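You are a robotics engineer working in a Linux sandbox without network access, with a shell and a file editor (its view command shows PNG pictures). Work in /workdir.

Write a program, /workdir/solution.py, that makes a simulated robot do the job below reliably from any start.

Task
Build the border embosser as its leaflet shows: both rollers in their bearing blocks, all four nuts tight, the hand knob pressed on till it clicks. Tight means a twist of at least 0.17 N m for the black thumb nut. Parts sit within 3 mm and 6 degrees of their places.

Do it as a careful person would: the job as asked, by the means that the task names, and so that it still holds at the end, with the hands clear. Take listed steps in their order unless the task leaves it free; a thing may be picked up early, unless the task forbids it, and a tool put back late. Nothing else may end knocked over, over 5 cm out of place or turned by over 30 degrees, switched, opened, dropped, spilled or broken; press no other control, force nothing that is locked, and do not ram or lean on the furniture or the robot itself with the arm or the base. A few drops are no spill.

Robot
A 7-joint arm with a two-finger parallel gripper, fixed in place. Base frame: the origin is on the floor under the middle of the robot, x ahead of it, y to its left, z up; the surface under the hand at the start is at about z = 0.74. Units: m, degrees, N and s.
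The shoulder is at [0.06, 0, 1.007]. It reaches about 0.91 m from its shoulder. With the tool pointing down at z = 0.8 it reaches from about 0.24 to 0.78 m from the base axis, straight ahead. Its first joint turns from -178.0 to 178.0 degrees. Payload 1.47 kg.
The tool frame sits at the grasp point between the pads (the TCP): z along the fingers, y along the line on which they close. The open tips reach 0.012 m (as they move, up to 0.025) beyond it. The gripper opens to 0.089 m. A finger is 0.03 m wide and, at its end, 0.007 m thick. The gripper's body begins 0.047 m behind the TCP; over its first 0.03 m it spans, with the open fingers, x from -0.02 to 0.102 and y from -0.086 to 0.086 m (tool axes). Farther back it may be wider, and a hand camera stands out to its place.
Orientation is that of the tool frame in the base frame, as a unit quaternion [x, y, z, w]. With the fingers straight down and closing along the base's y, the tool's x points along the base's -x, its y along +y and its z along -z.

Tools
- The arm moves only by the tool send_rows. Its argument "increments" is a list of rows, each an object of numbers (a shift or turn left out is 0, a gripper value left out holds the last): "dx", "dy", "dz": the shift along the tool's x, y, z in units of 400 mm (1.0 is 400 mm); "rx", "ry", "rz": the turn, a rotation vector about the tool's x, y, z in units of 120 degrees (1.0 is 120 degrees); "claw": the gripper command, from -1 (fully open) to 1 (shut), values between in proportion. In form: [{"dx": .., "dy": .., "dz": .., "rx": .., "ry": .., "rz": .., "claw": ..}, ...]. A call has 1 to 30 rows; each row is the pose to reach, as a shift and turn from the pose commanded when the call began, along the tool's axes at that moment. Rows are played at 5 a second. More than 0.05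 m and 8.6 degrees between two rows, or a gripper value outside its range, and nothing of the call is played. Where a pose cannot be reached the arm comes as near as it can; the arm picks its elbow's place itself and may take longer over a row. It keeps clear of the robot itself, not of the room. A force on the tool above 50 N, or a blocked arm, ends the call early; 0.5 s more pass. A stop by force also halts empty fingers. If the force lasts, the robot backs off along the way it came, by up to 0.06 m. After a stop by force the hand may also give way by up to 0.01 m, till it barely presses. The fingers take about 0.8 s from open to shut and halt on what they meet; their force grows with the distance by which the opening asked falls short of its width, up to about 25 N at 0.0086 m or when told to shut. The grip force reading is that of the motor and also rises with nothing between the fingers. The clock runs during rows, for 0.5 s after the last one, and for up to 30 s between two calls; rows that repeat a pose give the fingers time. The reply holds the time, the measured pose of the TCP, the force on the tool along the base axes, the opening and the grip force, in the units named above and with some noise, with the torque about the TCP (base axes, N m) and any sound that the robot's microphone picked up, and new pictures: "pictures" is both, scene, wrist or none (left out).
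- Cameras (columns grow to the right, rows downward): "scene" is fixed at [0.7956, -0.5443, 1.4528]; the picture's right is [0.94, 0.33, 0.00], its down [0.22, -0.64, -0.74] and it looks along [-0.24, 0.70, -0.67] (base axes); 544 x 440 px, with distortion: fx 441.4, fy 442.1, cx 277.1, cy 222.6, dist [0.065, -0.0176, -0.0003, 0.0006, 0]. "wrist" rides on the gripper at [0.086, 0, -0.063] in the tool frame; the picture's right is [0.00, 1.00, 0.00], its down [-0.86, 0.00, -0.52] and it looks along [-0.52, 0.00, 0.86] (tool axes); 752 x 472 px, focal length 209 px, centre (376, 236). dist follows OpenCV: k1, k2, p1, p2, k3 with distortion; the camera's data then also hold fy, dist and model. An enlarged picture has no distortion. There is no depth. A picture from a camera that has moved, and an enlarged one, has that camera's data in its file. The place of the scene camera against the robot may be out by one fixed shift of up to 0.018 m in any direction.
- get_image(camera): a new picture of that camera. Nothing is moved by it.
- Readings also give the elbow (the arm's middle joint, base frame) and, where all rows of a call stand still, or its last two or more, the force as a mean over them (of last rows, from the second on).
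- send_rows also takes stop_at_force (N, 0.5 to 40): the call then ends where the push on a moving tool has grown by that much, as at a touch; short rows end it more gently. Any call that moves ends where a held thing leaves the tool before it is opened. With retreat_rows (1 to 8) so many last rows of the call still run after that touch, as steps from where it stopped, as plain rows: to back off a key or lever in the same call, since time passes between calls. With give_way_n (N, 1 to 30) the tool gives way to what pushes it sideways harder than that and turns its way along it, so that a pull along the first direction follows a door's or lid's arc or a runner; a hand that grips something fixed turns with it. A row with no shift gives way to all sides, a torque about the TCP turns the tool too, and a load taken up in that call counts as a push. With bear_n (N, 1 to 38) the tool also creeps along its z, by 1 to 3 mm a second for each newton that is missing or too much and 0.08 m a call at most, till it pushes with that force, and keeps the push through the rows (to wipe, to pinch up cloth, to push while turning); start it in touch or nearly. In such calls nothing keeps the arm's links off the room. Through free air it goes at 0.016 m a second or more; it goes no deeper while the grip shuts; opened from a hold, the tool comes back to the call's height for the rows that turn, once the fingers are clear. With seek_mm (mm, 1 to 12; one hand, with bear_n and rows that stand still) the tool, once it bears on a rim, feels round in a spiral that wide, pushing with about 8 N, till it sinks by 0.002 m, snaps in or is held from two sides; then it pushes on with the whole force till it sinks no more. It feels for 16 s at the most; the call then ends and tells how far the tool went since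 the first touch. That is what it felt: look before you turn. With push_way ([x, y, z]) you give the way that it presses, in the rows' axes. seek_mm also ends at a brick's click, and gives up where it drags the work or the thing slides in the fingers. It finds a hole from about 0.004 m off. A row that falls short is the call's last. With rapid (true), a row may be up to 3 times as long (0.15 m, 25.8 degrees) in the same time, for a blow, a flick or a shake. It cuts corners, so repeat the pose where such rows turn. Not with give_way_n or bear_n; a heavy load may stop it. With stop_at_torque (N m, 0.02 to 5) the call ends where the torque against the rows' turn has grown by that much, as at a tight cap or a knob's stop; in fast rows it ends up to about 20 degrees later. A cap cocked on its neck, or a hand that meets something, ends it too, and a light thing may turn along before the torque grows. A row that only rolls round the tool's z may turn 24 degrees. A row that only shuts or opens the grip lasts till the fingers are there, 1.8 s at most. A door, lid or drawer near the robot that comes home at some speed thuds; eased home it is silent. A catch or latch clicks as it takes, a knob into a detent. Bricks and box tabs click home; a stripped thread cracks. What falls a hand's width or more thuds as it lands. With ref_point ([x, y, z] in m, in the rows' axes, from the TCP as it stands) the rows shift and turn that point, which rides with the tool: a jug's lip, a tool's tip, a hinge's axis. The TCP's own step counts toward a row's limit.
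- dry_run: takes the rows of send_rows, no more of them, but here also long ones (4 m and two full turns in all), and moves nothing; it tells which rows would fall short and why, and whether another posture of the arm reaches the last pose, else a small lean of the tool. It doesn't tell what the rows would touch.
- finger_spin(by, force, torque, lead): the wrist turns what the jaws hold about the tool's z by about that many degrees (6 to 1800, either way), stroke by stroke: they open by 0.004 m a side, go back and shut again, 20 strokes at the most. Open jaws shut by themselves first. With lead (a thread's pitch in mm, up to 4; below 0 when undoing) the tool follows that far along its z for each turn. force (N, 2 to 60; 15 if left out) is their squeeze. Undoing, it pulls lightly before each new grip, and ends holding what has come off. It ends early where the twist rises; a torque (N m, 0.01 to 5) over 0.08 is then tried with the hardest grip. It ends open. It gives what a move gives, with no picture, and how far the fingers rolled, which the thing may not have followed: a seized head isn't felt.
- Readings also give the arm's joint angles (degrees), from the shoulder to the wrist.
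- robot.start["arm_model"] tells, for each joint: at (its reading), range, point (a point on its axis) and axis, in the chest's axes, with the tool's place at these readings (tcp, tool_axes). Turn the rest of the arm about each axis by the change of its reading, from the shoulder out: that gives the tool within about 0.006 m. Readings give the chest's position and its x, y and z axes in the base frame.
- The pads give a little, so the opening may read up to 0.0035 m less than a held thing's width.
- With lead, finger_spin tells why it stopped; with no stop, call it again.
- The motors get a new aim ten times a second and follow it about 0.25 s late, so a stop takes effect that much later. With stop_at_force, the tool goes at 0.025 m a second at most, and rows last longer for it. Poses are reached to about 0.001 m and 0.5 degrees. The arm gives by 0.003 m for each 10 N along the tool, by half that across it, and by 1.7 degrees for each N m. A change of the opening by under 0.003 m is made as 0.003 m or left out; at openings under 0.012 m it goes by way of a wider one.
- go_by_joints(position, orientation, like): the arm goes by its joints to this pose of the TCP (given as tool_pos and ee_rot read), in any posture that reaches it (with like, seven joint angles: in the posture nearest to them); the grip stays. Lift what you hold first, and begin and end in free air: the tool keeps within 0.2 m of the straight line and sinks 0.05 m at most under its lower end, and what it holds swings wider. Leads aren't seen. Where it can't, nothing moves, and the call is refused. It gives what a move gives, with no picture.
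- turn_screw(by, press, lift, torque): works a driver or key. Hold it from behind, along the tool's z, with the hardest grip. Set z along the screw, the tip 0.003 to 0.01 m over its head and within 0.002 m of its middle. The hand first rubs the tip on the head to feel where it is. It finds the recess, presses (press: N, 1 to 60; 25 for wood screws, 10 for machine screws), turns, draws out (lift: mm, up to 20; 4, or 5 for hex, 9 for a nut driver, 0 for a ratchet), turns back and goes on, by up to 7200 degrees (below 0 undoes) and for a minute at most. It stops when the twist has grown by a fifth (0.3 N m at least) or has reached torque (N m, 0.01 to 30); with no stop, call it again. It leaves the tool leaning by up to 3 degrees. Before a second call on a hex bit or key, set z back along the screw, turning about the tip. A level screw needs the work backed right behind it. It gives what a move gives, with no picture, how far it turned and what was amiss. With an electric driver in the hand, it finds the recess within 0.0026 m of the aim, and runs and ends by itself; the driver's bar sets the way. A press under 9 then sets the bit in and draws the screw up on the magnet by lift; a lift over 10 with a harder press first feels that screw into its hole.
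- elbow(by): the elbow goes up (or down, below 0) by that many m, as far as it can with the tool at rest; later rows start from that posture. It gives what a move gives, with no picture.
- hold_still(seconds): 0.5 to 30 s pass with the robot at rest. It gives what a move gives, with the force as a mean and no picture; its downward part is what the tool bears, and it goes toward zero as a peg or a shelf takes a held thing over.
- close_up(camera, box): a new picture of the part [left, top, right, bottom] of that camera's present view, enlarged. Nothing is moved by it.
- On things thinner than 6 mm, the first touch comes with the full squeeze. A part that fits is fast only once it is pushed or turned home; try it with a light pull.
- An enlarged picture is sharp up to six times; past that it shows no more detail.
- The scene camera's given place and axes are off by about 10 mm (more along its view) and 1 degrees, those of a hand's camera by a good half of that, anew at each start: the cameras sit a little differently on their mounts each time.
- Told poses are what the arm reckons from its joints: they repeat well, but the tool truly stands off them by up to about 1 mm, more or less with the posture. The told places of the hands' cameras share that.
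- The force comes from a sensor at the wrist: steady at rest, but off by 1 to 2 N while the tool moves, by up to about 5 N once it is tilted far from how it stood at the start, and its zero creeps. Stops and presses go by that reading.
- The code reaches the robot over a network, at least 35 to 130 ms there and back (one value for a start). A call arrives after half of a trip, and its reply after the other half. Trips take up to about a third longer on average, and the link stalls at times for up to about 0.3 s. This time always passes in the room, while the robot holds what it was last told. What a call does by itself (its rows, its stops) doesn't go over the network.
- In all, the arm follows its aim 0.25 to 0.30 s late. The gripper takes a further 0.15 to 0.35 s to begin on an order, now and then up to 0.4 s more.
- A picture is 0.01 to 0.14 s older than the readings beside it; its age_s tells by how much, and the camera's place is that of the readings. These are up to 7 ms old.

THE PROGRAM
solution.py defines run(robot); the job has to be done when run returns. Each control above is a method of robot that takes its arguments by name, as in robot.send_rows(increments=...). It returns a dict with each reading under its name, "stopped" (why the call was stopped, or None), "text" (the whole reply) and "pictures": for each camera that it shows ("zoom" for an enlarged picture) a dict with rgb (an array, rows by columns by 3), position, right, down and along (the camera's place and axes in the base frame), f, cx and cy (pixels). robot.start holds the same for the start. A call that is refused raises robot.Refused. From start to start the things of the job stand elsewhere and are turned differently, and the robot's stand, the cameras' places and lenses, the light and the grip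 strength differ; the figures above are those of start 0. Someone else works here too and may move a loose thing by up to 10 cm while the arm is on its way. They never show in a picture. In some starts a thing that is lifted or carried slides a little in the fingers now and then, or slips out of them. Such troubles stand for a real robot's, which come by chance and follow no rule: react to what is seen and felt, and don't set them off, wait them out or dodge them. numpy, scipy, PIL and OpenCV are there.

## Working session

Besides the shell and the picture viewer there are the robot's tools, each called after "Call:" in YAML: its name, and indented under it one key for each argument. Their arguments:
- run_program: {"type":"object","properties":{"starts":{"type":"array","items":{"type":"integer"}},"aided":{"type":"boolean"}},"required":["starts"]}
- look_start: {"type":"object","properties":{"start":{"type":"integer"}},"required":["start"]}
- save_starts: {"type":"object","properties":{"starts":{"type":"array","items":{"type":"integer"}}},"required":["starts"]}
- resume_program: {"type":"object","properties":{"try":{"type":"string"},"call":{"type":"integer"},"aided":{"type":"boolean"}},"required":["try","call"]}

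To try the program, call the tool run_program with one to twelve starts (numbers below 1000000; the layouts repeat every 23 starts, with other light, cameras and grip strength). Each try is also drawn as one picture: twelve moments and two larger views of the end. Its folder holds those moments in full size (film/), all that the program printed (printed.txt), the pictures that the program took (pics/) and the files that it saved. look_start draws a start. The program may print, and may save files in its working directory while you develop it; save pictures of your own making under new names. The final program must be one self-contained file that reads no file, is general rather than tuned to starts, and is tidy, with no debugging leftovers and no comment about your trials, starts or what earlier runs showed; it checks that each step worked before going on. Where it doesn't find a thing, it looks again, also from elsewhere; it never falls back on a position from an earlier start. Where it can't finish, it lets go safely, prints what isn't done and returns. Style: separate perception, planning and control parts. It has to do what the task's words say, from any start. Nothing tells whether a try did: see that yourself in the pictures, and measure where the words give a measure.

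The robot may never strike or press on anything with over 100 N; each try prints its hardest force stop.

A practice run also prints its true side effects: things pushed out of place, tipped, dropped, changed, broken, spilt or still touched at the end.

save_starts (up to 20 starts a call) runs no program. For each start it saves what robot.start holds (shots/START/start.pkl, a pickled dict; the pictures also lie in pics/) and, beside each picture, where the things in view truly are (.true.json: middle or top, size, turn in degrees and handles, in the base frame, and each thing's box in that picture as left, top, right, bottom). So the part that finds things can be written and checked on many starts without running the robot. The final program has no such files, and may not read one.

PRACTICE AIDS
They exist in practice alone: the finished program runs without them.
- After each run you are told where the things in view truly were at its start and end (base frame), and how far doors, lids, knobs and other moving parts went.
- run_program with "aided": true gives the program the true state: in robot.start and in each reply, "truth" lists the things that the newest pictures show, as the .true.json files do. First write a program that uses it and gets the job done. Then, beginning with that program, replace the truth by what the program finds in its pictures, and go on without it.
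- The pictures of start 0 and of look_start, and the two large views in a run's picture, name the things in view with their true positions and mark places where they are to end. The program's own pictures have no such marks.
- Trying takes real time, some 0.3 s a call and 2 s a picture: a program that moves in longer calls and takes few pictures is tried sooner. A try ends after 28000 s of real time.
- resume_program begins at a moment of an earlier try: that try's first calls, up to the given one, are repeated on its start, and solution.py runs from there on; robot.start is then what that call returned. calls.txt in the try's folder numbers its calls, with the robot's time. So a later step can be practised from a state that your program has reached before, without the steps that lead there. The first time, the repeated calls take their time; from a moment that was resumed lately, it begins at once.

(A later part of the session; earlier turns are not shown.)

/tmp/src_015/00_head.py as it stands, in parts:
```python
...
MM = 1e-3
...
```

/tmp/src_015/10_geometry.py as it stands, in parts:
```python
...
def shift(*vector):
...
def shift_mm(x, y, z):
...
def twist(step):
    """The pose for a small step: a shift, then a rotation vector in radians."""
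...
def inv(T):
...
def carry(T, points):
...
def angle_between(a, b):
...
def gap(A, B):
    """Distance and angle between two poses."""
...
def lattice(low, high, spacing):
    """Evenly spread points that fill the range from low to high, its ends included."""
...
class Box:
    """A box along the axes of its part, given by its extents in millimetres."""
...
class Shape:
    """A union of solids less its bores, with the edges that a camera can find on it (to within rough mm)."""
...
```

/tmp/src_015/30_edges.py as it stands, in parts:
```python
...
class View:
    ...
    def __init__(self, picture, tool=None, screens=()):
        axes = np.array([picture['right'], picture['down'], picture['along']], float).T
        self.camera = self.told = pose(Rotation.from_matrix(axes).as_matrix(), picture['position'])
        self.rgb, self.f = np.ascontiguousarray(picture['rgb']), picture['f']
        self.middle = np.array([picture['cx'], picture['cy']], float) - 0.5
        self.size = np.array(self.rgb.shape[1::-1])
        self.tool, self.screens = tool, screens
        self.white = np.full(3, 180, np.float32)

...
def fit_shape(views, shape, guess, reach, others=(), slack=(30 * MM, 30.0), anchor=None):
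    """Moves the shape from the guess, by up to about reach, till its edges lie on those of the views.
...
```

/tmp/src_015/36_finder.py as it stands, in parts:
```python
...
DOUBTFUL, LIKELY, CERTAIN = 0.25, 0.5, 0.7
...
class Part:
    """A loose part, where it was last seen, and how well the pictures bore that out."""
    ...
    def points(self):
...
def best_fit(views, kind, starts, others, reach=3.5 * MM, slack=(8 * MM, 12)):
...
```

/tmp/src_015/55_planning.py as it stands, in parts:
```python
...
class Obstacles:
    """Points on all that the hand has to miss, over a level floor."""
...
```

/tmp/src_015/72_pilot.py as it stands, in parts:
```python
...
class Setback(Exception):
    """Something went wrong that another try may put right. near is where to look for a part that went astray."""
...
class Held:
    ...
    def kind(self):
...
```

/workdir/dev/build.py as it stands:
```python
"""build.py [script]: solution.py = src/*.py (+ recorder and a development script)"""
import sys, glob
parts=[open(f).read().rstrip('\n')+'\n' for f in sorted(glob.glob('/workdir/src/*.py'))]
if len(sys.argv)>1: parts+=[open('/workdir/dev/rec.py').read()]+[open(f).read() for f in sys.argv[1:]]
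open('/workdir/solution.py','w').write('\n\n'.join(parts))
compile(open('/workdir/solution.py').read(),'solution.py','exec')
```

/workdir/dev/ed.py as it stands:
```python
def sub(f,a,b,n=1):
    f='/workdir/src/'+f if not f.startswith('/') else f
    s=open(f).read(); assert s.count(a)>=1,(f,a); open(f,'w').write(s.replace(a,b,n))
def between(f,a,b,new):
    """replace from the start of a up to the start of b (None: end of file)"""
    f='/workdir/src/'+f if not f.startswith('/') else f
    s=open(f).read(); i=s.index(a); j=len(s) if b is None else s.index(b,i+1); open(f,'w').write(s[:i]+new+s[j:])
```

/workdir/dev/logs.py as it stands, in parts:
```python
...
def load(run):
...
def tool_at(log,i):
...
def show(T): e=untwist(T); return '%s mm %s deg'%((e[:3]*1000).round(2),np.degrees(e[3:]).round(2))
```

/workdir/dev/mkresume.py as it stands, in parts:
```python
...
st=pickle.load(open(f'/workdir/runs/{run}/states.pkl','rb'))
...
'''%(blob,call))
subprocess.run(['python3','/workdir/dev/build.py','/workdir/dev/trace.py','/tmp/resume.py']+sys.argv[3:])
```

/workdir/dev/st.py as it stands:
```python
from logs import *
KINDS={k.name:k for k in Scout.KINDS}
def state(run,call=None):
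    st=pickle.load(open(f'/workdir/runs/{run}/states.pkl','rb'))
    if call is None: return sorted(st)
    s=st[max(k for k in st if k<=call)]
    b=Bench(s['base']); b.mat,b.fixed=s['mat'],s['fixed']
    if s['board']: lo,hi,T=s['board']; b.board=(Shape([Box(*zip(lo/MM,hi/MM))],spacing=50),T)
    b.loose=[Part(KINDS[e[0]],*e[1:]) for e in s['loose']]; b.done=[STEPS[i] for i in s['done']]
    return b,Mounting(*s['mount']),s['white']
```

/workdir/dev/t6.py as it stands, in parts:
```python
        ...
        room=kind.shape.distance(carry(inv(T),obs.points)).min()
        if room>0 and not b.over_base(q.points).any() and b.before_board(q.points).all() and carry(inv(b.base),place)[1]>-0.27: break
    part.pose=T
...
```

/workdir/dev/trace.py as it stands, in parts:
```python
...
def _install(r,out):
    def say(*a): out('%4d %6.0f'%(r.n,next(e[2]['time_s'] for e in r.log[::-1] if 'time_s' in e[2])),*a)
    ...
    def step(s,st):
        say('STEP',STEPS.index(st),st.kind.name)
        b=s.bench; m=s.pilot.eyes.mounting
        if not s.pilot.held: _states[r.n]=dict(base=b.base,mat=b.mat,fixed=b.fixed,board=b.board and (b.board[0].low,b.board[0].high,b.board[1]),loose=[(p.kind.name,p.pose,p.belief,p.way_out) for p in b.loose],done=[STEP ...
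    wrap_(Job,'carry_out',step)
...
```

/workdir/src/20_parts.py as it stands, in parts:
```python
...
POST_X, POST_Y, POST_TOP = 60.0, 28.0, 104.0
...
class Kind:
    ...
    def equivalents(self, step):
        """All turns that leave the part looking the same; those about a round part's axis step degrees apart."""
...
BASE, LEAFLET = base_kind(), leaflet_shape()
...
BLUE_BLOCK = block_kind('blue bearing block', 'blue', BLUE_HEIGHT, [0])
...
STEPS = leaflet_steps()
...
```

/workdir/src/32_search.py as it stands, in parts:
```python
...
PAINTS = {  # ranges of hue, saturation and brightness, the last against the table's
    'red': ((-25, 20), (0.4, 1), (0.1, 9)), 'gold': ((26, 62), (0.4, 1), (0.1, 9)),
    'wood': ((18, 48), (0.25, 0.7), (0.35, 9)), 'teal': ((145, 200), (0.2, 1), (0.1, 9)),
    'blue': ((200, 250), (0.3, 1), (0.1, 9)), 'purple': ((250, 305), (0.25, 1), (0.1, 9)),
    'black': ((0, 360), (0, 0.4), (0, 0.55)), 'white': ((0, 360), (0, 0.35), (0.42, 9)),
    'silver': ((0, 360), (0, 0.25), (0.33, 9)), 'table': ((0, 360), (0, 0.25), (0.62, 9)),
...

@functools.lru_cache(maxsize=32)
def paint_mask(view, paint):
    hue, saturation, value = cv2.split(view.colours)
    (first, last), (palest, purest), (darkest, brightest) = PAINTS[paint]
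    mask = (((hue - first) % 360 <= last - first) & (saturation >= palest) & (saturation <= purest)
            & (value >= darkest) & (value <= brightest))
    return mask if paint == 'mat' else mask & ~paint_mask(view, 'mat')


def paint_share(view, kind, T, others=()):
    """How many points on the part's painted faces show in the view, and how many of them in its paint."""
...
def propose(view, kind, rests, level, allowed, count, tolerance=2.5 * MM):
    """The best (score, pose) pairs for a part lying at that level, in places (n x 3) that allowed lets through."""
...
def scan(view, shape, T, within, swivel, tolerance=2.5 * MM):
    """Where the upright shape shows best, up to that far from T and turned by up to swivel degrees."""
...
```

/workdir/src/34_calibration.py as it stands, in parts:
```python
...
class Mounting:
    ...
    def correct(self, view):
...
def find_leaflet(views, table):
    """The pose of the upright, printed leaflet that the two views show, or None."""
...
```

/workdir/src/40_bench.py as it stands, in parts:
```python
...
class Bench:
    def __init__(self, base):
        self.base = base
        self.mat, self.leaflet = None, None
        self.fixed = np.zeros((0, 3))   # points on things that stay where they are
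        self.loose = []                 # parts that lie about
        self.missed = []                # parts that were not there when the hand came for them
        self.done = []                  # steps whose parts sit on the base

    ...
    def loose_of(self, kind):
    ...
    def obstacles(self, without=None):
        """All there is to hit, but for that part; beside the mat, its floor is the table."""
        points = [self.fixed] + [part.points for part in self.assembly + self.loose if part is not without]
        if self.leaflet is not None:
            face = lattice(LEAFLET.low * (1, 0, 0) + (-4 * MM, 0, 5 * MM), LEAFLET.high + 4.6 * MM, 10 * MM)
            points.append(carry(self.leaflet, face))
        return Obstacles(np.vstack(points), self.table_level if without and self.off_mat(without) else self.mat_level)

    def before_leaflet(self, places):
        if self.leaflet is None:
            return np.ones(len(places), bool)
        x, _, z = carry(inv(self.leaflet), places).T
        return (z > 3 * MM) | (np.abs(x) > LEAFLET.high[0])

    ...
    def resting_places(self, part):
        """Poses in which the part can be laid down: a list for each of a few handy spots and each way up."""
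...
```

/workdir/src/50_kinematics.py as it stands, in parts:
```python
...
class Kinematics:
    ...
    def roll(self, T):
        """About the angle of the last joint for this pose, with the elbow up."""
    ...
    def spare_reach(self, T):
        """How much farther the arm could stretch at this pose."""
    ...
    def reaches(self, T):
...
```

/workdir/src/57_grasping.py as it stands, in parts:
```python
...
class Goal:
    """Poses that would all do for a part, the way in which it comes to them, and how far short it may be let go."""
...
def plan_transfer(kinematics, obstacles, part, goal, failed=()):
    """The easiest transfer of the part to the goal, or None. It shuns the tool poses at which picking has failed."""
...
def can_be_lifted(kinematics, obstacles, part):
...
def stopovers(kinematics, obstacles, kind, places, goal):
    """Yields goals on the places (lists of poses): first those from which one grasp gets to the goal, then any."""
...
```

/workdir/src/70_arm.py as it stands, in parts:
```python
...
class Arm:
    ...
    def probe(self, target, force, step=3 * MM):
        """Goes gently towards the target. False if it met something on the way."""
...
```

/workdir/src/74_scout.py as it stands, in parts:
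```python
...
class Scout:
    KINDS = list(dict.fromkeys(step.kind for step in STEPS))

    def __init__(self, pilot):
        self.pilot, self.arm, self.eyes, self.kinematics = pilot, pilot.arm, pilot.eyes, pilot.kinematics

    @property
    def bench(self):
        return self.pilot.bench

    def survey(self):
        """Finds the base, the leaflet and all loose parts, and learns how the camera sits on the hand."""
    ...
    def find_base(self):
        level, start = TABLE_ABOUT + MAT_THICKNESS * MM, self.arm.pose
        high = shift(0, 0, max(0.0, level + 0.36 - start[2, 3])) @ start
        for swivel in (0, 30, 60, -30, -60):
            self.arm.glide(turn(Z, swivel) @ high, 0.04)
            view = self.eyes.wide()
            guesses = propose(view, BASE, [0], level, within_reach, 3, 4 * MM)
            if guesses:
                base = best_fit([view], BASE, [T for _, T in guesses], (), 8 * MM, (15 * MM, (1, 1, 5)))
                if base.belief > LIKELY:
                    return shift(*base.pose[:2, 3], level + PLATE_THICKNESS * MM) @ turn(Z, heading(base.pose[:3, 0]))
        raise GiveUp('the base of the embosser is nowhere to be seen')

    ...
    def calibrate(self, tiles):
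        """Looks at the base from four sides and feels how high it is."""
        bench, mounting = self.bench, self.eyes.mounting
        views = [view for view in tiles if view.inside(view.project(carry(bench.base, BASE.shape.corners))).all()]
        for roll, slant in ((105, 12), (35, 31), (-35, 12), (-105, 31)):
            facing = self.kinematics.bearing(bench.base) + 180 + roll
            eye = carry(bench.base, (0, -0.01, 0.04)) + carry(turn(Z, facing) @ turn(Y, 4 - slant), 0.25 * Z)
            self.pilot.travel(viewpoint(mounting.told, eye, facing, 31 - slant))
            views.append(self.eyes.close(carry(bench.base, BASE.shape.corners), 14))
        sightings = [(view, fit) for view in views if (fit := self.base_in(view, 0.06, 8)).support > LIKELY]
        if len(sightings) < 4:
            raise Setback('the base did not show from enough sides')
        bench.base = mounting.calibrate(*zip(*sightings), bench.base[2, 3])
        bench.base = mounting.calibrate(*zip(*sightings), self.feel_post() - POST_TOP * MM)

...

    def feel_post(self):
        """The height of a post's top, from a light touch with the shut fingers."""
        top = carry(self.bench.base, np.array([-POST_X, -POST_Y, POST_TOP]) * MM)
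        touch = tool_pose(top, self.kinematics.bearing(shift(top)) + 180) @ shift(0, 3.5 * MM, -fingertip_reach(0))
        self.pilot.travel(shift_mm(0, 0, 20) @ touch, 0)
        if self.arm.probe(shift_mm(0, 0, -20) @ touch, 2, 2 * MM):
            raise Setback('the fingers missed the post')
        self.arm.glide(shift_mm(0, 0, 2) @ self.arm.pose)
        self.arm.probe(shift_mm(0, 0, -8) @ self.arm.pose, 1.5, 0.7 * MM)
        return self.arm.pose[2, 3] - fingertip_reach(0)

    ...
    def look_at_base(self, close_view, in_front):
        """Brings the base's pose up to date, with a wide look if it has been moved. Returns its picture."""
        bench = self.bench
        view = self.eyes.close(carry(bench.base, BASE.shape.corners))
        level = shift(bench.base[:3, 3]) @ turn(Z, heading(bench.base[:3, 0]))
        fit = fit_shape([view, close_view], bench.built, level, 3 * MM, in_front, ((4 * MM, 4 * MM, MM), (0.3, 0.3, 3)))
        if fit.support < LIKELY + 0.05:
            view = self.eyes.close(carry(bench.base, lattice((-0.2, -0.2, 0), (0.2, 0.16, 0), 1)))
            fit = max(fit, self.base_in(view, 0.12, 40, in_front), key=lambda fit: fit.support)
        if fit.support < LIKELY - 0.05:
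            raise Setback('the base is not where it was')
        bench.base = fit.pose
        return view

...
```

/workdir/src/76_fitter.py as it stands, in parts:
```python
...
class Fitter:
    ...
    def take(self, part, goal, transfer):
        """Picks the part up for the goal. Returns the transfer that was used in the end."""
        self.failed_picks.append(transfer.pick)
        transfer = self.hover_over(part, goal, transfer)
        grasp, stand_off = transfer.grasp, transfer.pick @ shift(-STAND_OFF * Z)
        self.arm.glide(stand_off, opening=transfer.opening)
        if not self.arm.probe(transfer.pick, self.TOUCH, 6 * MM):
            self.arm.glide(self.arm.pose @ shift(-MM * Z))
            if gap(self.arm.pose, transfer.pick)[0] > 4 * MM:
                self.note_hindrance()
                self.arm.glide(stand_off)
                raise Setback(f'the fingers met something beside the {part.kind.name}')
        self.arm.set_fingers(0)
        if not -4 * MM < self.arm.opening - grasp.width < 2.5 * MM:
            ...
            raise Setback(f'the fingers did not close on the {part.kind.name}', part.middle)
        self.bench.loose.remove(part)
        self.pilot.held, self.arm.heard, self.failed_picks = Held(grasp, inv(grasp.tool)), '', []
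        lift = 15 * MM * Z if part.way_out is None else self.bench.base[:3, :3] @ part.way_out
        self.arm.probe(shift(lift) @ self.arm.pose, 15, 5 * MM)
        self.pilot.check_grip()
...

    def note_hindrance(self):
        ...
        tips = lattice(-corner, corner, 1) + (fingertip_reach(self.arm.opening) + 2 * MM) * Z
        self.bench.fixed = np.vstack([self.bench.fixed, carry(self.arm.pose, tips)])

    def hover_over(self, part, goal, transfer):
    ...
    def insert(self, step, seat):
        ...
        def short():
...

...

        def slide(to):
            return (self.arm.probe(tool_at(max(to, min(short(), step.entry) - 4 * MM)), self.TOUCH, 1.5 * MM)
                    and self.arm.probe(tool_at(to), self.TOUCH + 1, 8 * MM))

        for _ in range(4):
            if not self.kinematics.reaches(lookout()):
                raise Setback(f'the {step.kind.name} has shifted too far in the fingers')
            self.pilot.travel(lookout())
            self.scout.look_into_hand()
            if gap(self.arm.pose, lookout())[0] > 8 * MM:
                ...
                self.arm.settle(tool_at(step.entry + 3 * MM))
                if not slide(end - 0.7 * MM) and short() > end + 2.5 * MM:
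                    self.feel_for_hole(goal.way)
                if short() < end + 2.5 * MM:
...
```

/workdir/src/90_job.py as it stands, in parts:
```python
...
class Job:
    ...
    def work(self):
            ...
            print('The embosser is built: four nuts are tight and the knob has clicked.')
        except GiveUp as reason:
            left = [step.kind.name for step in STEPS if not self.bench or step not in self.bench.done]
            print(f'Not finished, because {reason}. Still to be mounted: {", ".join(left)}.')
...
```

View /workdir/view/a.png

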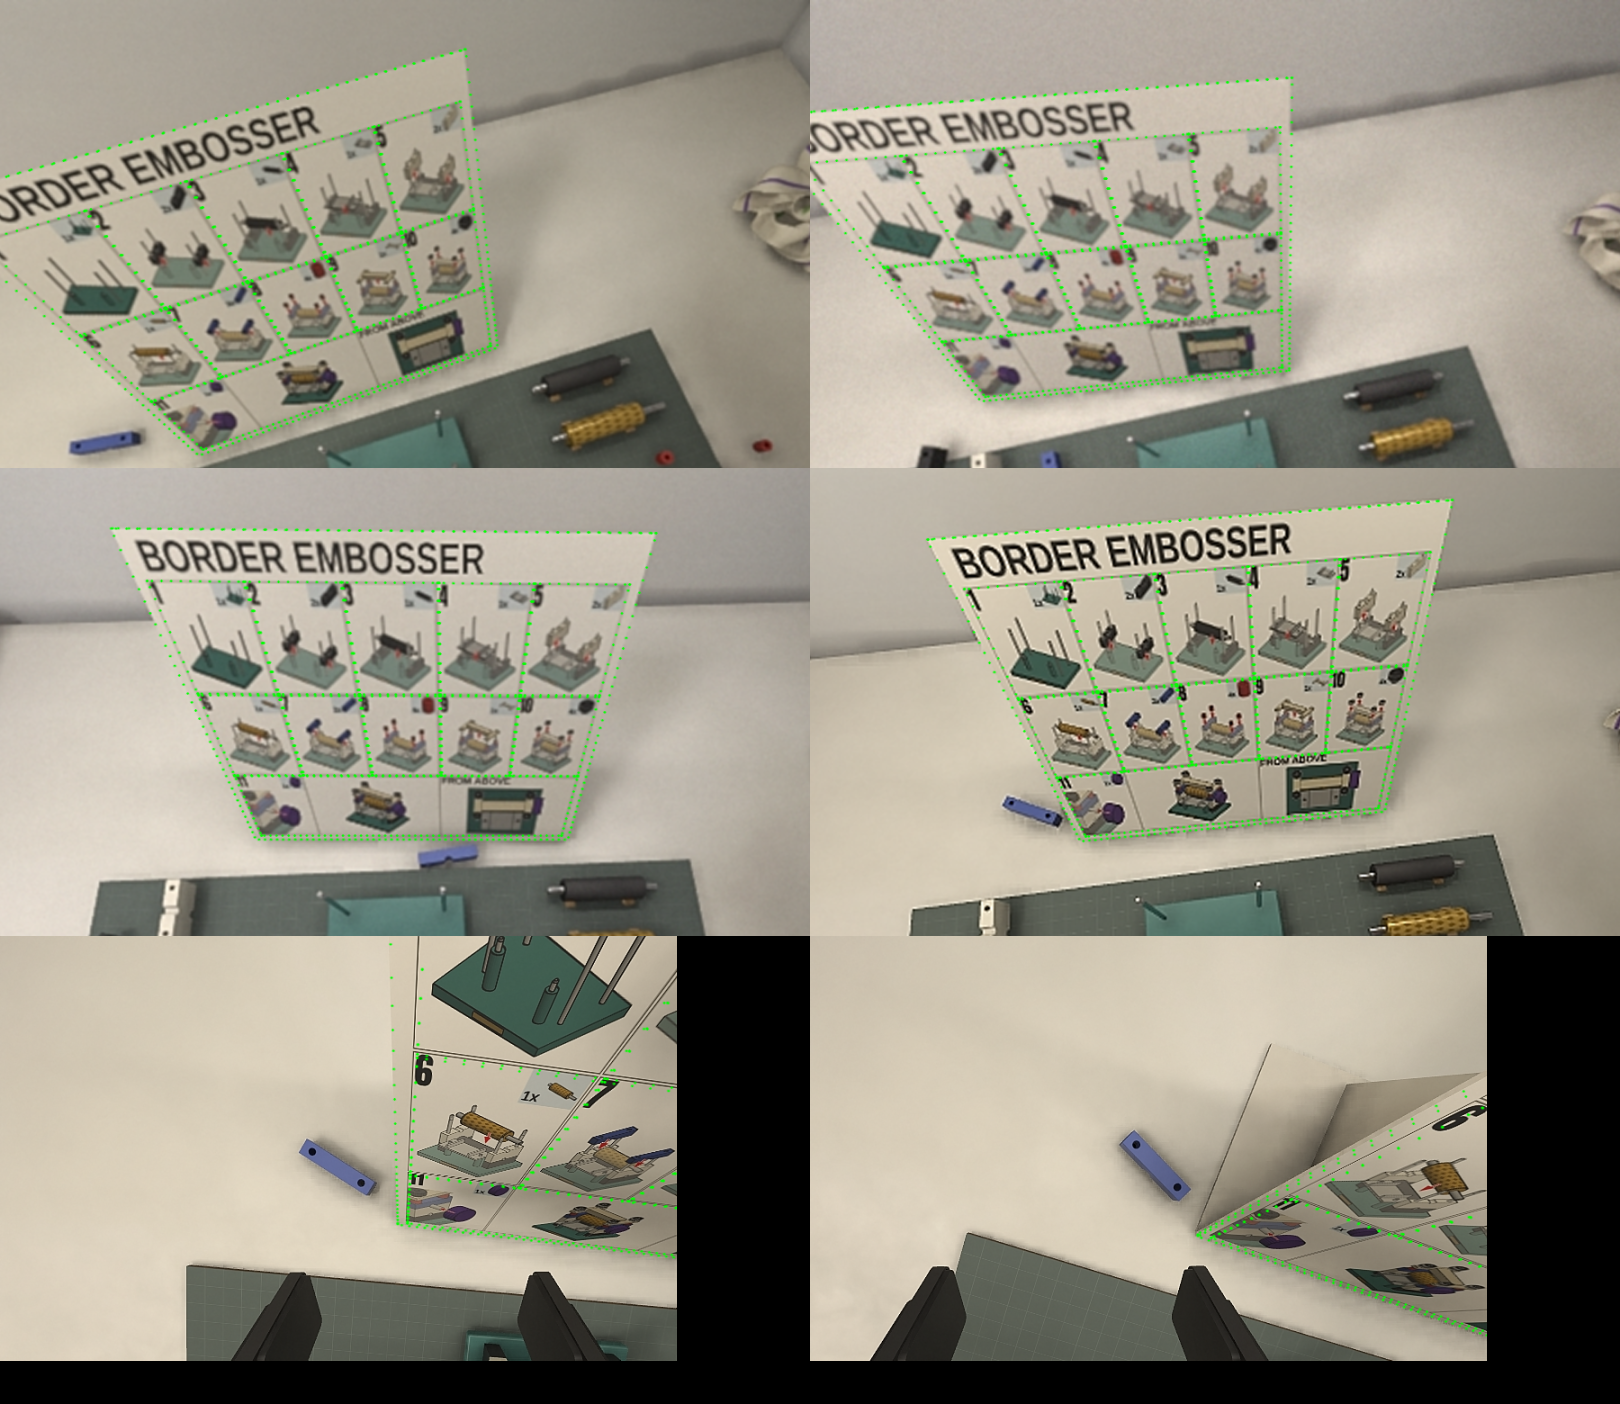

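```bash
cd /workdir/dev; python3 - <<'P'
from ed import *
between('40_bench.py','            face = lattice(LEAFLET','        return Obstacles(','''            right, top, _ = LEAFLET.high + 4 * MM
            points.append(carry(self.leaflet, lattice((-right, 0, 3 * MM), (right, top, 3 * MM), 10 * MM)))
''')
between('74_scout.py','        sightings = [(view, fit) for view','    def feel_post','''        fits = [max((self.base_in(view, 0.06, 8, rise) for rise in self.DEPTH_ERRORS), key=lambda fit: fit.support)
                for view in views]
        self.fit_mounting(views, fits, bench.base[2, 3], np.inf)
        fits = [self.base_in(mounting.correct(view), 0.01, 0) for view in views]
        self.fit_mounting(views, fits, self.feel_post() - POST_TOP * MM, 4 * MM)

    def fit_mounting(self, views, fits, height, within):
        """Fits the camera's mounting to those views that show the base well and within that far of where it stands."""
        sightings = [(view, fit) for view, fit in zip(views, fits)
                     if fit.support > LIKELY and gap(fit.pose, self.bench.base)[0] < within]
        if len(sightings) < 4:
            raise Setback('too few looks at the base agree')
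        self.bench.base = self.eyes.mounting.calibrate(*zip(*sightings), height)

    def base_in(self, view, within, swivel, rise=0.0, others=()):
        """The base's fit in the view, about that much higher than it was, so far aside and turned by up to swivel."""
        built = self.bench.built
        T = scan(view, built, shift(rise * Z) @ self.bench.base, within, swivel)
        for reach in (5 * MM, 1.5 * MM):
            fit = fit_shape([view], built, T, reach, others, (15 * MM, (1.5, 1.5, 5)))
            T = fit.pose
        return fit

''')
sub('74_scout.py','self.base_in(view, 0.12, 40, in_front)','self.base_in(view, 0.12, 40, others=in_front)')
sub('74_scout.py','''    KINDS = list(dict.fromkeys(step.kind for step in STEPS))
''','''    KINDS = list(dict.fromkeys(step.kind for step in STEPS))
    DEPTH_ERRORS = np.arange(-30, 31, 15) * MM  # by so much things may seem nearer till the camera is calibrated
''')
between('74_scout.py','            guesses = propose(view, BASE','                if base.belief','''            guesses = [T for rise in self.DEPTH_ERRORS[::2]
                       for _, T in propose(view, BASE, [0], level + rise, within_reach, 2, 4 * MM)]
            if guesses:
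                base = best_fit([view], BASE, guesses, (), 8 * MM, (15 * MM, (1, 1, 5)))
''')
# masks live with their view
sub('32_search.py','''@functools.lru_cache(maxsize=32)
def paint_mask(view, paint):
    hue, saturation, value = cv2.split(view.colours)
    (first, last), (palest, purest), (darkest, brightest) = PAINTS[paint]
    mask = (((hue - first) % 360 <= last - first) & (saturation >= palest) & (saturation <= purest)
            & (value >= darkest) & (value <= brightest))
    return mask if paint == 'mat' else mask & ~paint_mask(view, 'mat')
''','''def paint_mask(view, paint):
    if paint not in view.masks:
        hue, saturation, value = cv2.split(view.colours)
        (first, last), (palest, purest), (darkest, brightest) = PAINTS[paint]
        mask = (((hue - first) % 360 <= last - first) & (saturation >= palest) & (saturation <= purest)
                & (value >= darkest) & (value <= brightest))
        view.masks[paint] = mask if paint == 'mat' else mask & ~paint_mask(view, 'mat')
    return view.masks[paint]
''')
sub('30_edges.py','self.tool, self.screens = tool, screens','self.tool, self.screens, self.masks = tool, screens, {}')
sub('/workdir/dev/trace.py',"board=b.board and (b.board[0].low,b.board[0].high,b.board[1])","leaflet=b.leaflet")
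sub('/workdir/dev/st.py',"    if s['board']: lo,hi,T=s['board']; b.board=(Shape([Box(*zip(lo/MM,hi/MM))],spacing=50),T)","    if s.get('board'): lo,hi,T=s['board']; b.leaflet=T@shift((lo[0]+hi[0])/2+0.004,lo[1],0)\n    else: b.leaflet=s.get('leaflet')")
sub('/workdir/dev/mkresume.py',"    if s['board']: lo,hi,T=s['board']; b.board=(Shape([Box(*zip(lo/MM,hi/MM))],spacing=50),T)","    if s.get('board'): lo,hi,T=s['board']; b.leaflet=T@shift((lo[0]+hi[0])/2+0.004,lo[1],0)\n    else: b.leaflet=s.get('leaflet')")
sub('/workdir/dev/t6.py','before_board','before_leaflet')
P
cat > t7.py <<'P'
"""calibration replayed from logs, with the told camera put off"""
from logs import *
import sys,time
rng=np.random.default_rng(1)
class Done(Exception): pass
for s in map(int,sys.argv[1:]):
    run=f'017_start{s}'; st=pickle.load(open(f'/workdir/runs/{run}/states.pkl','rb')); S=st[min(st)]; log=load(run); true=S['mount'][1]
    shots=[i for i in range(1,32) if log[i][2].get('pictures')][:11]
    for want in (-32,32,22):
        err=twist(np.r_[rng.normal(0,3*MM,2),want*MM,np.radians(rng.normal(0,0.5,3))])
        def V(i):
            v=view(log,i); v.camera=v.told=v.told@true@inv(err); return v
        views=[V(i) for i in shots]; seq=iter([views[0]]+views[7:])
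        arm=type('A',(),dict(pose=tool_at(log,0),glide=lambda *a:None))()
        eyes=type('E',(),dict(wide=lambda s:next(seq),close=lambda s,*a:next(seq)))(); eyes.mounting=Mounting(inv(views[0].tool)@views[0].told)
        pilot=type('P',(),dict(arm=arm,eyes=eyes,kinematics=Kinematics(log[0][2]),travel=lambda *a:None))()
        sc=Scout(pilot); sc.feel_post=lambda:S['base'][2,3]+POST_TOP*MM
        t0=time.time(); pilot.bench=Bench(sc.find_base()); first=pilot.bench.base; t1=time.time()
        L=find_leaflet(views[1:3],0.74)
        try: sc.calibrate(views[3:7])
        except Setback as e: print('SETBACK',e)
        print(s,want,'first',(gap(first,S['base'])[0]*1000).round(),'mount',show(inv(err)@eyes.mounting.error),'base %.2f'%(gap(pilot.bench.base,S['base'])[0]*1000),L is not None,'%.0f %.0fs'%(t1-t0,time.time()-t1),flush=True)
P
(python3 t7.py 10 14 15 17 > /tmp/a.txt 2>&1 & python3 t7.py 12 13 20 21 > /tmp/b.txt 2>&1; wait); cat /tmp/a.txt /tmp/b.txt
```

```text
10 -32 first 18.0 mount [-0.43 -0.12  0.15] mm [-0.03  0.13 -0.3 ] deg base 0.09 True 3 6s
10 32 first 12.0 mount [ 0.   -0.02 -0.02] mm [-0.01  0.   -0.01] deg base 0.01 True 3 13s
10 22 first 15.0 mount [-0.02  0.01 -0.01] mm [ 0.  0. -0.] deg base 0.01 True 3 13s
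14 -32 first 18.0 mount [-0.04 -0.03 -0.01] mm [-0.01  0.01 -0.01] deg base 0.04 True 3 13s
Traceback (most recent call last):
  File "/workdir/dev/t7.py", line 20, in <module>
    try: sc.calibrate(views[3:7])
         ~~~~~~~~~~~~^^^^^^^^^^^^
  File "/workdir/src/74_scout.py", line 70, in calibrate
    views.append(self.eyes.close(carry(bench.base, BASE.shape.corners), 14))
                 ~~~~~~~~~~~~~~~^^^^^^^^^^^^^^^^^^^^^^^^^^^^^^^^^^^^^^^^^^^
  File "/workdir/dev/t7.py", line 15, in <lambda>
    eyes=type('E',(),dict(wide=lambda s:next(seq),close=lambda s,*a:next(seq)))(); eyes.mounting=Mounting(inv(views[0].tool)@views[0].told)
                                                                    ~~~~^^^^^
StopIteration
12 -32 first 14.0 mount [-0.06  0.02  0.01] mm [ 0.    0.01 -0.01] deg base 0.01 True 3 11s
12 32 first 14.0 mount [ 0.    0.   -0.02] mm [-0.   -0.    0.01] deg base 0.02 True 3 13s
12 22 first 15.0 mount [-0.    0.03 -0.02] mm [ 0.01 -0.    0.01] deg base 0.02 True 3 14s
13 -32 first 16.0 mount [-0.02 -0.    0.01] mm [-0.    0.01 -0.01] deg base 0.04 True 3 12s
13 32 first 15.0 mount [ 0.05 -0.05 -0.02] mm [-0.01 -0.02  0.02] deg base 0.05 True 3 12s
13 22 first 11.0 mount [ 0.02 -0.   -0.02] mm [-0.   -0.   -0.01] deg base 0.04 True 3 12s
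20 -32 first 25.0 mount [ 0.01 -0.01  0.  ] mm [-0.   -0.   -0.01] deg base 0.04 True 3 11s
20 32 first 21.0 mount [-0.02  0.02 -0.02] mm [ 0.01  0.01 -0.01] deg base 0.06 True 3 11s
20 22 first 12.0 mount [-0.04 -0.01 -0.03] mm [-0.    0.01 -0.01] deg base 0.04 True 2 11s
21 -32 first 17.0 mount [0.01 0.02 0.01] mm [ 0. -0. -0.] deg base 0.03 True 2 11s
21 32 first 9.0 mount [-0.01 -0.01 -0.03] mm [-0.    0.   -0.01] deg base 0.04 True 2 11s
21 22 first 16.0 mount [-0.02  0.   -0.02] mm [-0.  0.  0.] deg base 0.02 True 2 11s
```

```bash
cd /workdir/dev; python3 - <<'P'
from logs import *
for s in (14,15,17,16,12,11):
    run=f'017_start{s}'; st=pickle.load(open(f'/workdir/runs/{run}/states.pkl','rb')); S=st[min(st)]; log=load(run); true=S['mount'][1]
    i=next(i for i in range(1,32) if log[i][2].get('pictures'))
    for want in (-32,-15,0,15,32):
        v=view(log,i); v.camera=v.told=v.told@true@shift_mm(0,0,-want)
        out=[]
        for rise in (-30,-15,0,15,30):
            g=[T for _,T in propose(v,BASE,[0],0.746+rise*MM,within_reach,2,4*MM)]
            b=best_fit([v],BASE,g,(),8*MM,(15*MM,(1,1,5))) if g else None
            out.append(b and '%.2f/%3.0f/%3.0f'%(b.belief,*np.multiply(gap(b.pose,S['base']),(1000,1))))
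        print(s,want,out)
P
```

```text
14 -32 ['0.66/ 34/  0', '0.66/ 29/  0', '0.65/ 25/  0', '0.49/ 16/  1', '0.48/ 20/  1']
14 -15 ['0.69/ 20/  0', '0.70/ 17/  0', '0.70/ 13/  0', '0.69/  9/  0', '0.68/  7/  0']
14 0 ['0.71/  9/  1', '0.72/  6/  0', '0.73/  3/  0', '0.72/  2/  0', '0.72/  4/  0']
14 15 ['0.62/ 22/  1', '0.73/ 10/  0', '0.74/ 14/  0', '0.74/ 15/  0', '0.74/ 19/  0']
14 32 ['0.54/  9/  0', '0.62/  9/  0', '0.56/ 10/  0', '0.57/ 21/  1', '0.48/ 24/180']
15 -32 ['0.71/ 29/  0', '0.71/ 27/  0', '0.70/ 24/  0', '0.68/ 19/  1', '0.46/ 22/  2']
15 -15 ['0.70/ 18/  0', '0.71/ 12/  0', '0.71/ 10/  0', '0.70/  8/  0', '0.65/  3/  1']
15 0 ['0.68/  7/  0', '0.70/  2/  0', '0.71/  4/  0', '0.71/  6/  0', '0.70/  9/  0']
15 15 ['0.60/ 13/  1', '0.69/  9/  0', '0.70/ 13/  0', '0.71/ 19/  0', '0.71/ 21/  0']
15 32 ['0.54/ 17/  1', '0.61/  6/  1', '0.69/ 26/  0', '0.70/ 31/  0', '0.71/ 36/  0']
17 -32 ['0.71/ 34/  1', '0.70/ 32/  1', '0.69/ 31/  0', '0.53/ 27/  1', '0.41/ 93/178']
17 -15 ['0.70/ 18/  1', '0.71/ 17/  1', '0.70/ 15/  0', '0.69/ 14/  0', '0.53/ 28/  1']
17 0 ['0.70/  6/  1', '0.70/  5/  1', '0.70/  3/  1', '0.70/  1/  0', '0.54/ 33/  1']
17 15 ['0.49/ 40/  3', '0.70/ 12/  1', '0.70/ 13/  1', '0.70/ 14/  1', '0.70/ 15/  1']
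17 32 ['0.48/ 44/  5', '0.49/ 31/  3', '0.70/ 29/  1', '0.70/ 30/  1', '0.70/ 31/  1']
16 -32 ['0.70/ 33/  0', '0.70/ 32/  0', '0.69/ 29/  0', '0.69/ 27/  0', '0.36/ 43/  1']
16 -15 ['0.70/ 18/  0', '0.70/ 16/  0', '0.70/ 15/  0', '0.69/ 12/  0', '0.68/  9/  0']
16 0 ['0.73/  6/  0', '0.73/  3/  0', '0.73/  2/  0', '0.73/  2/  0', '0.73/  4/  0']
16 15 ['0.73/  8/  1', '0.74/ 10/  0', '0.74/ 13/  0', '0.74/ 15/  0', '0.74/ 17/  0']
16 32 ['0.60/ 13/  1', '0.75/ 25/  1', '0.76/ 27/  0', '0.76/ 30/  0', '0.76/ 32/  0']
12 -32 ['0.72/ 33/  0', '0.72/ 31/  0', '0.72/ 31/  0', '0.55/ 18/  1', '0.41/ 73/179']
12 -15 ['0.74/ 17/  0', '0.74/ 15/  0', '0.74/ 14/  0', '0.74/ 13/  0', '0.57/ 20/  0']
12 0 ['0.76/  3/  0', '0.77/  1/  0', '0.77/  1/  0', '0.77/  1/  0', '0.77/  3/  0']
12 15 ['0.75/ 11/  0', '0.77/ 13/  0', '0.77/ 14/  0', '0.77/ 16/  0', '0.77/ 16/  0']
12 32 ['0.56/ 15/  1', '0.73/ 27/  0', '0.73/ 28/  0', '0.74/ 30/  0', '0.74/ 31/  0']
11 -32 ['0.73/ 34/  0', '0.72/ 32/  0', '0.72/ 31/  0', '0.53/ 18/  1', '0.42/ 76/179']
11 -15 ['0.74/ 19/  0', '0.75/ 17/  0', '0.74/ 15/  0', '0.74/ 14/  0', '0.55/ 19/  1']
11 0 ['0.77/  4/  0', '0.78/  3/  0', '0.78/  2/  0', '0.78/  1/  0', '0.77/  1/  0']
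11 15 ['0.77/ 10/  0', '0.78/ 11/  0', '0.78/ 12/  0', '0.78/ 13/  0', '0.77/ 15/  0']
11 32 ['0.45/ 23/  1', '0.74/ 26/  0', '0.76/ 28/  0', '0.76/ 30/  0', '0.76/ 30/  0']
```

```bash
cd /workdir/dev; python3 - <<'P'
from ed import *
sub('74_scout.py','8 * MM, (15 * MM, (1, 1, 5)))','8 * MM, (15 * MM, (2, 2, 5)))')
sub('40_bench.py','''        self.loose = []                 # parts that lie about
''','''        self.hindrances = []            # arrays of points where the fingers seem to have met something unseen
        self.loose = []                 # parts that lie about
''')
sub('40_bench.py','''        points = [self.fixed] + [part.points for part in self.assembly + self.loose if part is not without]
''','''        points = [part.points for part in self.assembly + self.loose if part is not without]
        points += [self.fixed, *self.hindrances]
''')
sub('76_fitter.py','''        self.bench.fixed = np.vstack([self.bench.fixed, carry(self.arm.pose, tips)])
''','''        self.bench.hindrances.append(carry(self.arm.pose, tips))
''')
sub('76_fitter.py','''        self.bench.loose.remove(part)
        self.pilot.held, self''','''        self.bench.loose.remove(part)
        self.bench.hindrances.clear()
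        self.pilot.held, self''')
sub('90_job.py','''        self.bench.loose.remove(part)
        raise Setback(f'the {part.kind.name} could not''','''        self.bench.loose.remove(part)
        self.bench.hindrances.clear()
        raise Setback(f'the {part.kind.name} could not''')
between('76_fitter.py','        def slide(to):','        for _ in range(4):\n            if not self.kinematics.reaches(lookout','''        def slide(to):
            """Sets off slowly, and so again after each touch, till the part is there or gets no farther."""
            before = np.inf
            while to + 2.5 * MM < short() < before - MM:
                before = short()
                if self.arm.probe(tool_at(max(to, min(before, step.entry) - 4 * MM)), self.TOUCH, 1.5 * MM):
                    self.arm.probe(tool_at(to - 0.7 * MM), self.TOUCH + 1, 8 * MM)

''')
sub('76_fitter.py','''                if not slide(end - 0.7 * MM) and short() > end + 2.5 * MM:
''','''                slide(end)
                if short() > end + 2.5 * MM:
''')
P
sed -n '/def insert/,/def feel_for_hole/p' ../src/76_fitter.py; python3 lint.py
```

```text
    def insert(self, step, seat):
        """Brings the held part onto its guides and along them, as far as the hand can follow."""
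        def tool_at(short):
            return self.bench.base @ shift(-short * step.way) @ seat @ inv(self.pilot.held.pose)

        def short():
            self.pilot.check_grip()
            return step.short_of_seat(inv(self.bench.base) @ self.pilot.load.pose)

        def lookout():
            return self.bench.base @ shift(step.lead_in) @ seat @ inv(self.pilot.held.pose)

        def slide(to):
            """Sets off slowly, and so again after each touch, till the part is there or gets no farther."""
            before = np.inf
            while to + 2.5 * MM < short() < before - MM:
                before = short()
                if self.arm.probe(tool_at(max(to, min(before, step.entry) - 4 * MM)), self.TOUCH, 1.5 * MM):
                    self.arm.probe(tool_at(to - 0.7 * MM), self.TOUCH + 1, 8 * MM)

        for _ in range(4):
            if not self.kinematics.reaches(lookout()):
                raise Setback(f'the {step.kind.name} has shifted too far in the fingers')
            self.pilot.travel(lookout())
            self.scout.look_into_hand()
            if gap(self.arm.pose, lookout())[0] > 8 * MM:
                continue
            goal = Goal([], self.bench.base[:3, :3] @ step.way, step.fall + 3 * MM)
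            end = goal.fall_from(self.bench.obstacles(), self.pilot.held.grasp, tool_at(0))[0]
            if end == np.inf or not self.kinematics.reaches(tool_at(end)):
                raise Setback(f'the {step.kind.name} sits badly in the fingers')
            end = max(end, (THREAD_TRAVEL + 1.5) * MM) if step.kind is NUT else end
            self.arm.glide(lookout())
            self.arm.probe(tool_at(step.entry + 3 * MM), self.TOUCH, 8 * MM)
            if short() < step.entry + 5 * MM:
                self.arm.settle(tool_at(step.entry + 3 * MM))
                slide(end)
                if short() > end + 2.5 * MM:
                    self.feel_for_hole(goal.way)
                if short() < end + 2.5 * MM:
                    return
            self.arm.probe(shift(-goal.way * max(step.entry + 4 * MM - short(), 0)) @ self.arm.pose, 15, 5 * MM)
            self.pilot.check_grip()
        raise Setback(f'the {step.kind.name} would not go in')

    def feel_for_hole(self, way):
undefined []
unused ['run']
long []
```

```bash
cd /workdir/dev; python3 - <<'P'
from ed import *
sub('90_job.py','''        except GiveUp as reason:
            left =''','''        except Exception as reason:
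            left =''')
sub('/workdir/dev/trace.py',"say('STEP',STEPS.index(st),st.kind.name)","import resource; say('STEP',STEPS.index(st),st.kind.name,'rss %d'%(resource.getrusage(0).ru_maxrss//1024))")
P
python3 - <<'P'
from st import *
log=load('017_start21'); kin=Kinematics(log[0][2])
def tell(t):
    if t is None: print('   None'); return
    a,c=t.pick,t.end@t.grasp.tool
    print('   cost %.0f lean %.0f/%.0f roll %.0f/%.0f spare %.0f'%(t.cost,angle_between(a[:3,2],-Z),angle_between(c[:3,2],-Z),kin.roll(a),kin.roll(c),kin.spare_reach(a)*1000),t.grasp.width,(t.grasp.tool[:3,3]*1000).round(),t.opening)
for run,call in (('017_start21',203),('017_start18',197),('017_start12',200)):
    log=load(run); kin=Kinematics(log[0][2]); b,m,w=state(run,call)
    part=b.loose_of(BLUE_BLOCK)[0]; step=STEPS[8]; base=b.base
    goal=Goal([base@step.seat@E for E in step.kind.equivalents(15)],base[:3,:3]@step.way,step.fall,base[:3,:3]@step.lead_in)
    ob=b.obstacles(part); print(run)
    tell(plan_transfer(kin,ob,part,goal)); print(can_be_lifted(kin,ob,part))
    for st in stopovers(kin,ob,part.kind,b.resting_places(part),goal):
        t=plan_transfer(kin,ob,part,st)
        if t: tell(t); tell(plan_transfer(kin,ob,Part(part.kind,t.end),goal)); break
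P
(timeout 500 python3 t6.py 11 120 > /tmp/a.txt 2>&1 & timeout 500 python3 t6.py 12 120 > /tmp/b.txt 2>&1; wait); cat /tmp/a.txt /tmp/b.txt
```

```text
017_start21
   cost 86 lean 40/40 roll 39/76 spare 44 0.078 [-1.  0. 24.] 0.0889
True
   cost 84 lean 40/40 roll 39/26 spare 44 0.078 [-1.  0. 24.] 0.0889
   cost 11 lean 0/0 roll -64/-14 spare 210 0.016 [ 0.  0. 29.] 0.028
017_start18
   None
True
   cost 93 lean 20/20 roll 77/30 spare 20 0.016 [ 28. -17.   8.] 0.028
   cost 113 lean 50/40 roll 120/80 spare 39 0.078 [-17.   0.  11.] 0.0889
017_start12
   cost 57 lean 20/20 roll -68/-23 spare 9 0.016 [ 0. -7. 31.] 0.028
True
   cost 48 lean 20/20 roll -68/28 spare 9 0.016 [ 0. -7. 31.] 0.028
   cost 10 lean 0/0 roll 29/-23 spare 208 0.016 [ 0.  0. 29.] 0.028
014_start4 15 thumb nut rest 3 [ 281. -134.] r 0.62 room 69 shift 60s
014_start3 8 blue bearing block rest 2 [-18.  91.] r 0.71 room 28 shift+shift 60s
Counter({'direct': 108, 'shift': 10, 'shift+shift': 1})
015_start0 2 rubber roller rest 0 [329.  53.] r 0.89 room 40 NONE 1s
014_start3 8 blue bearing block rest 2 [ 2. 97.] r 0.72 room 11 shift+shift 60s
Counter({'direct': 110, 'shift': 6, 'NONE': 1, 'shift+shift': 1})
```

```bash
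cd /workdir; python3 dev/build.py dev/trace.py
```

```text
(no output)
```

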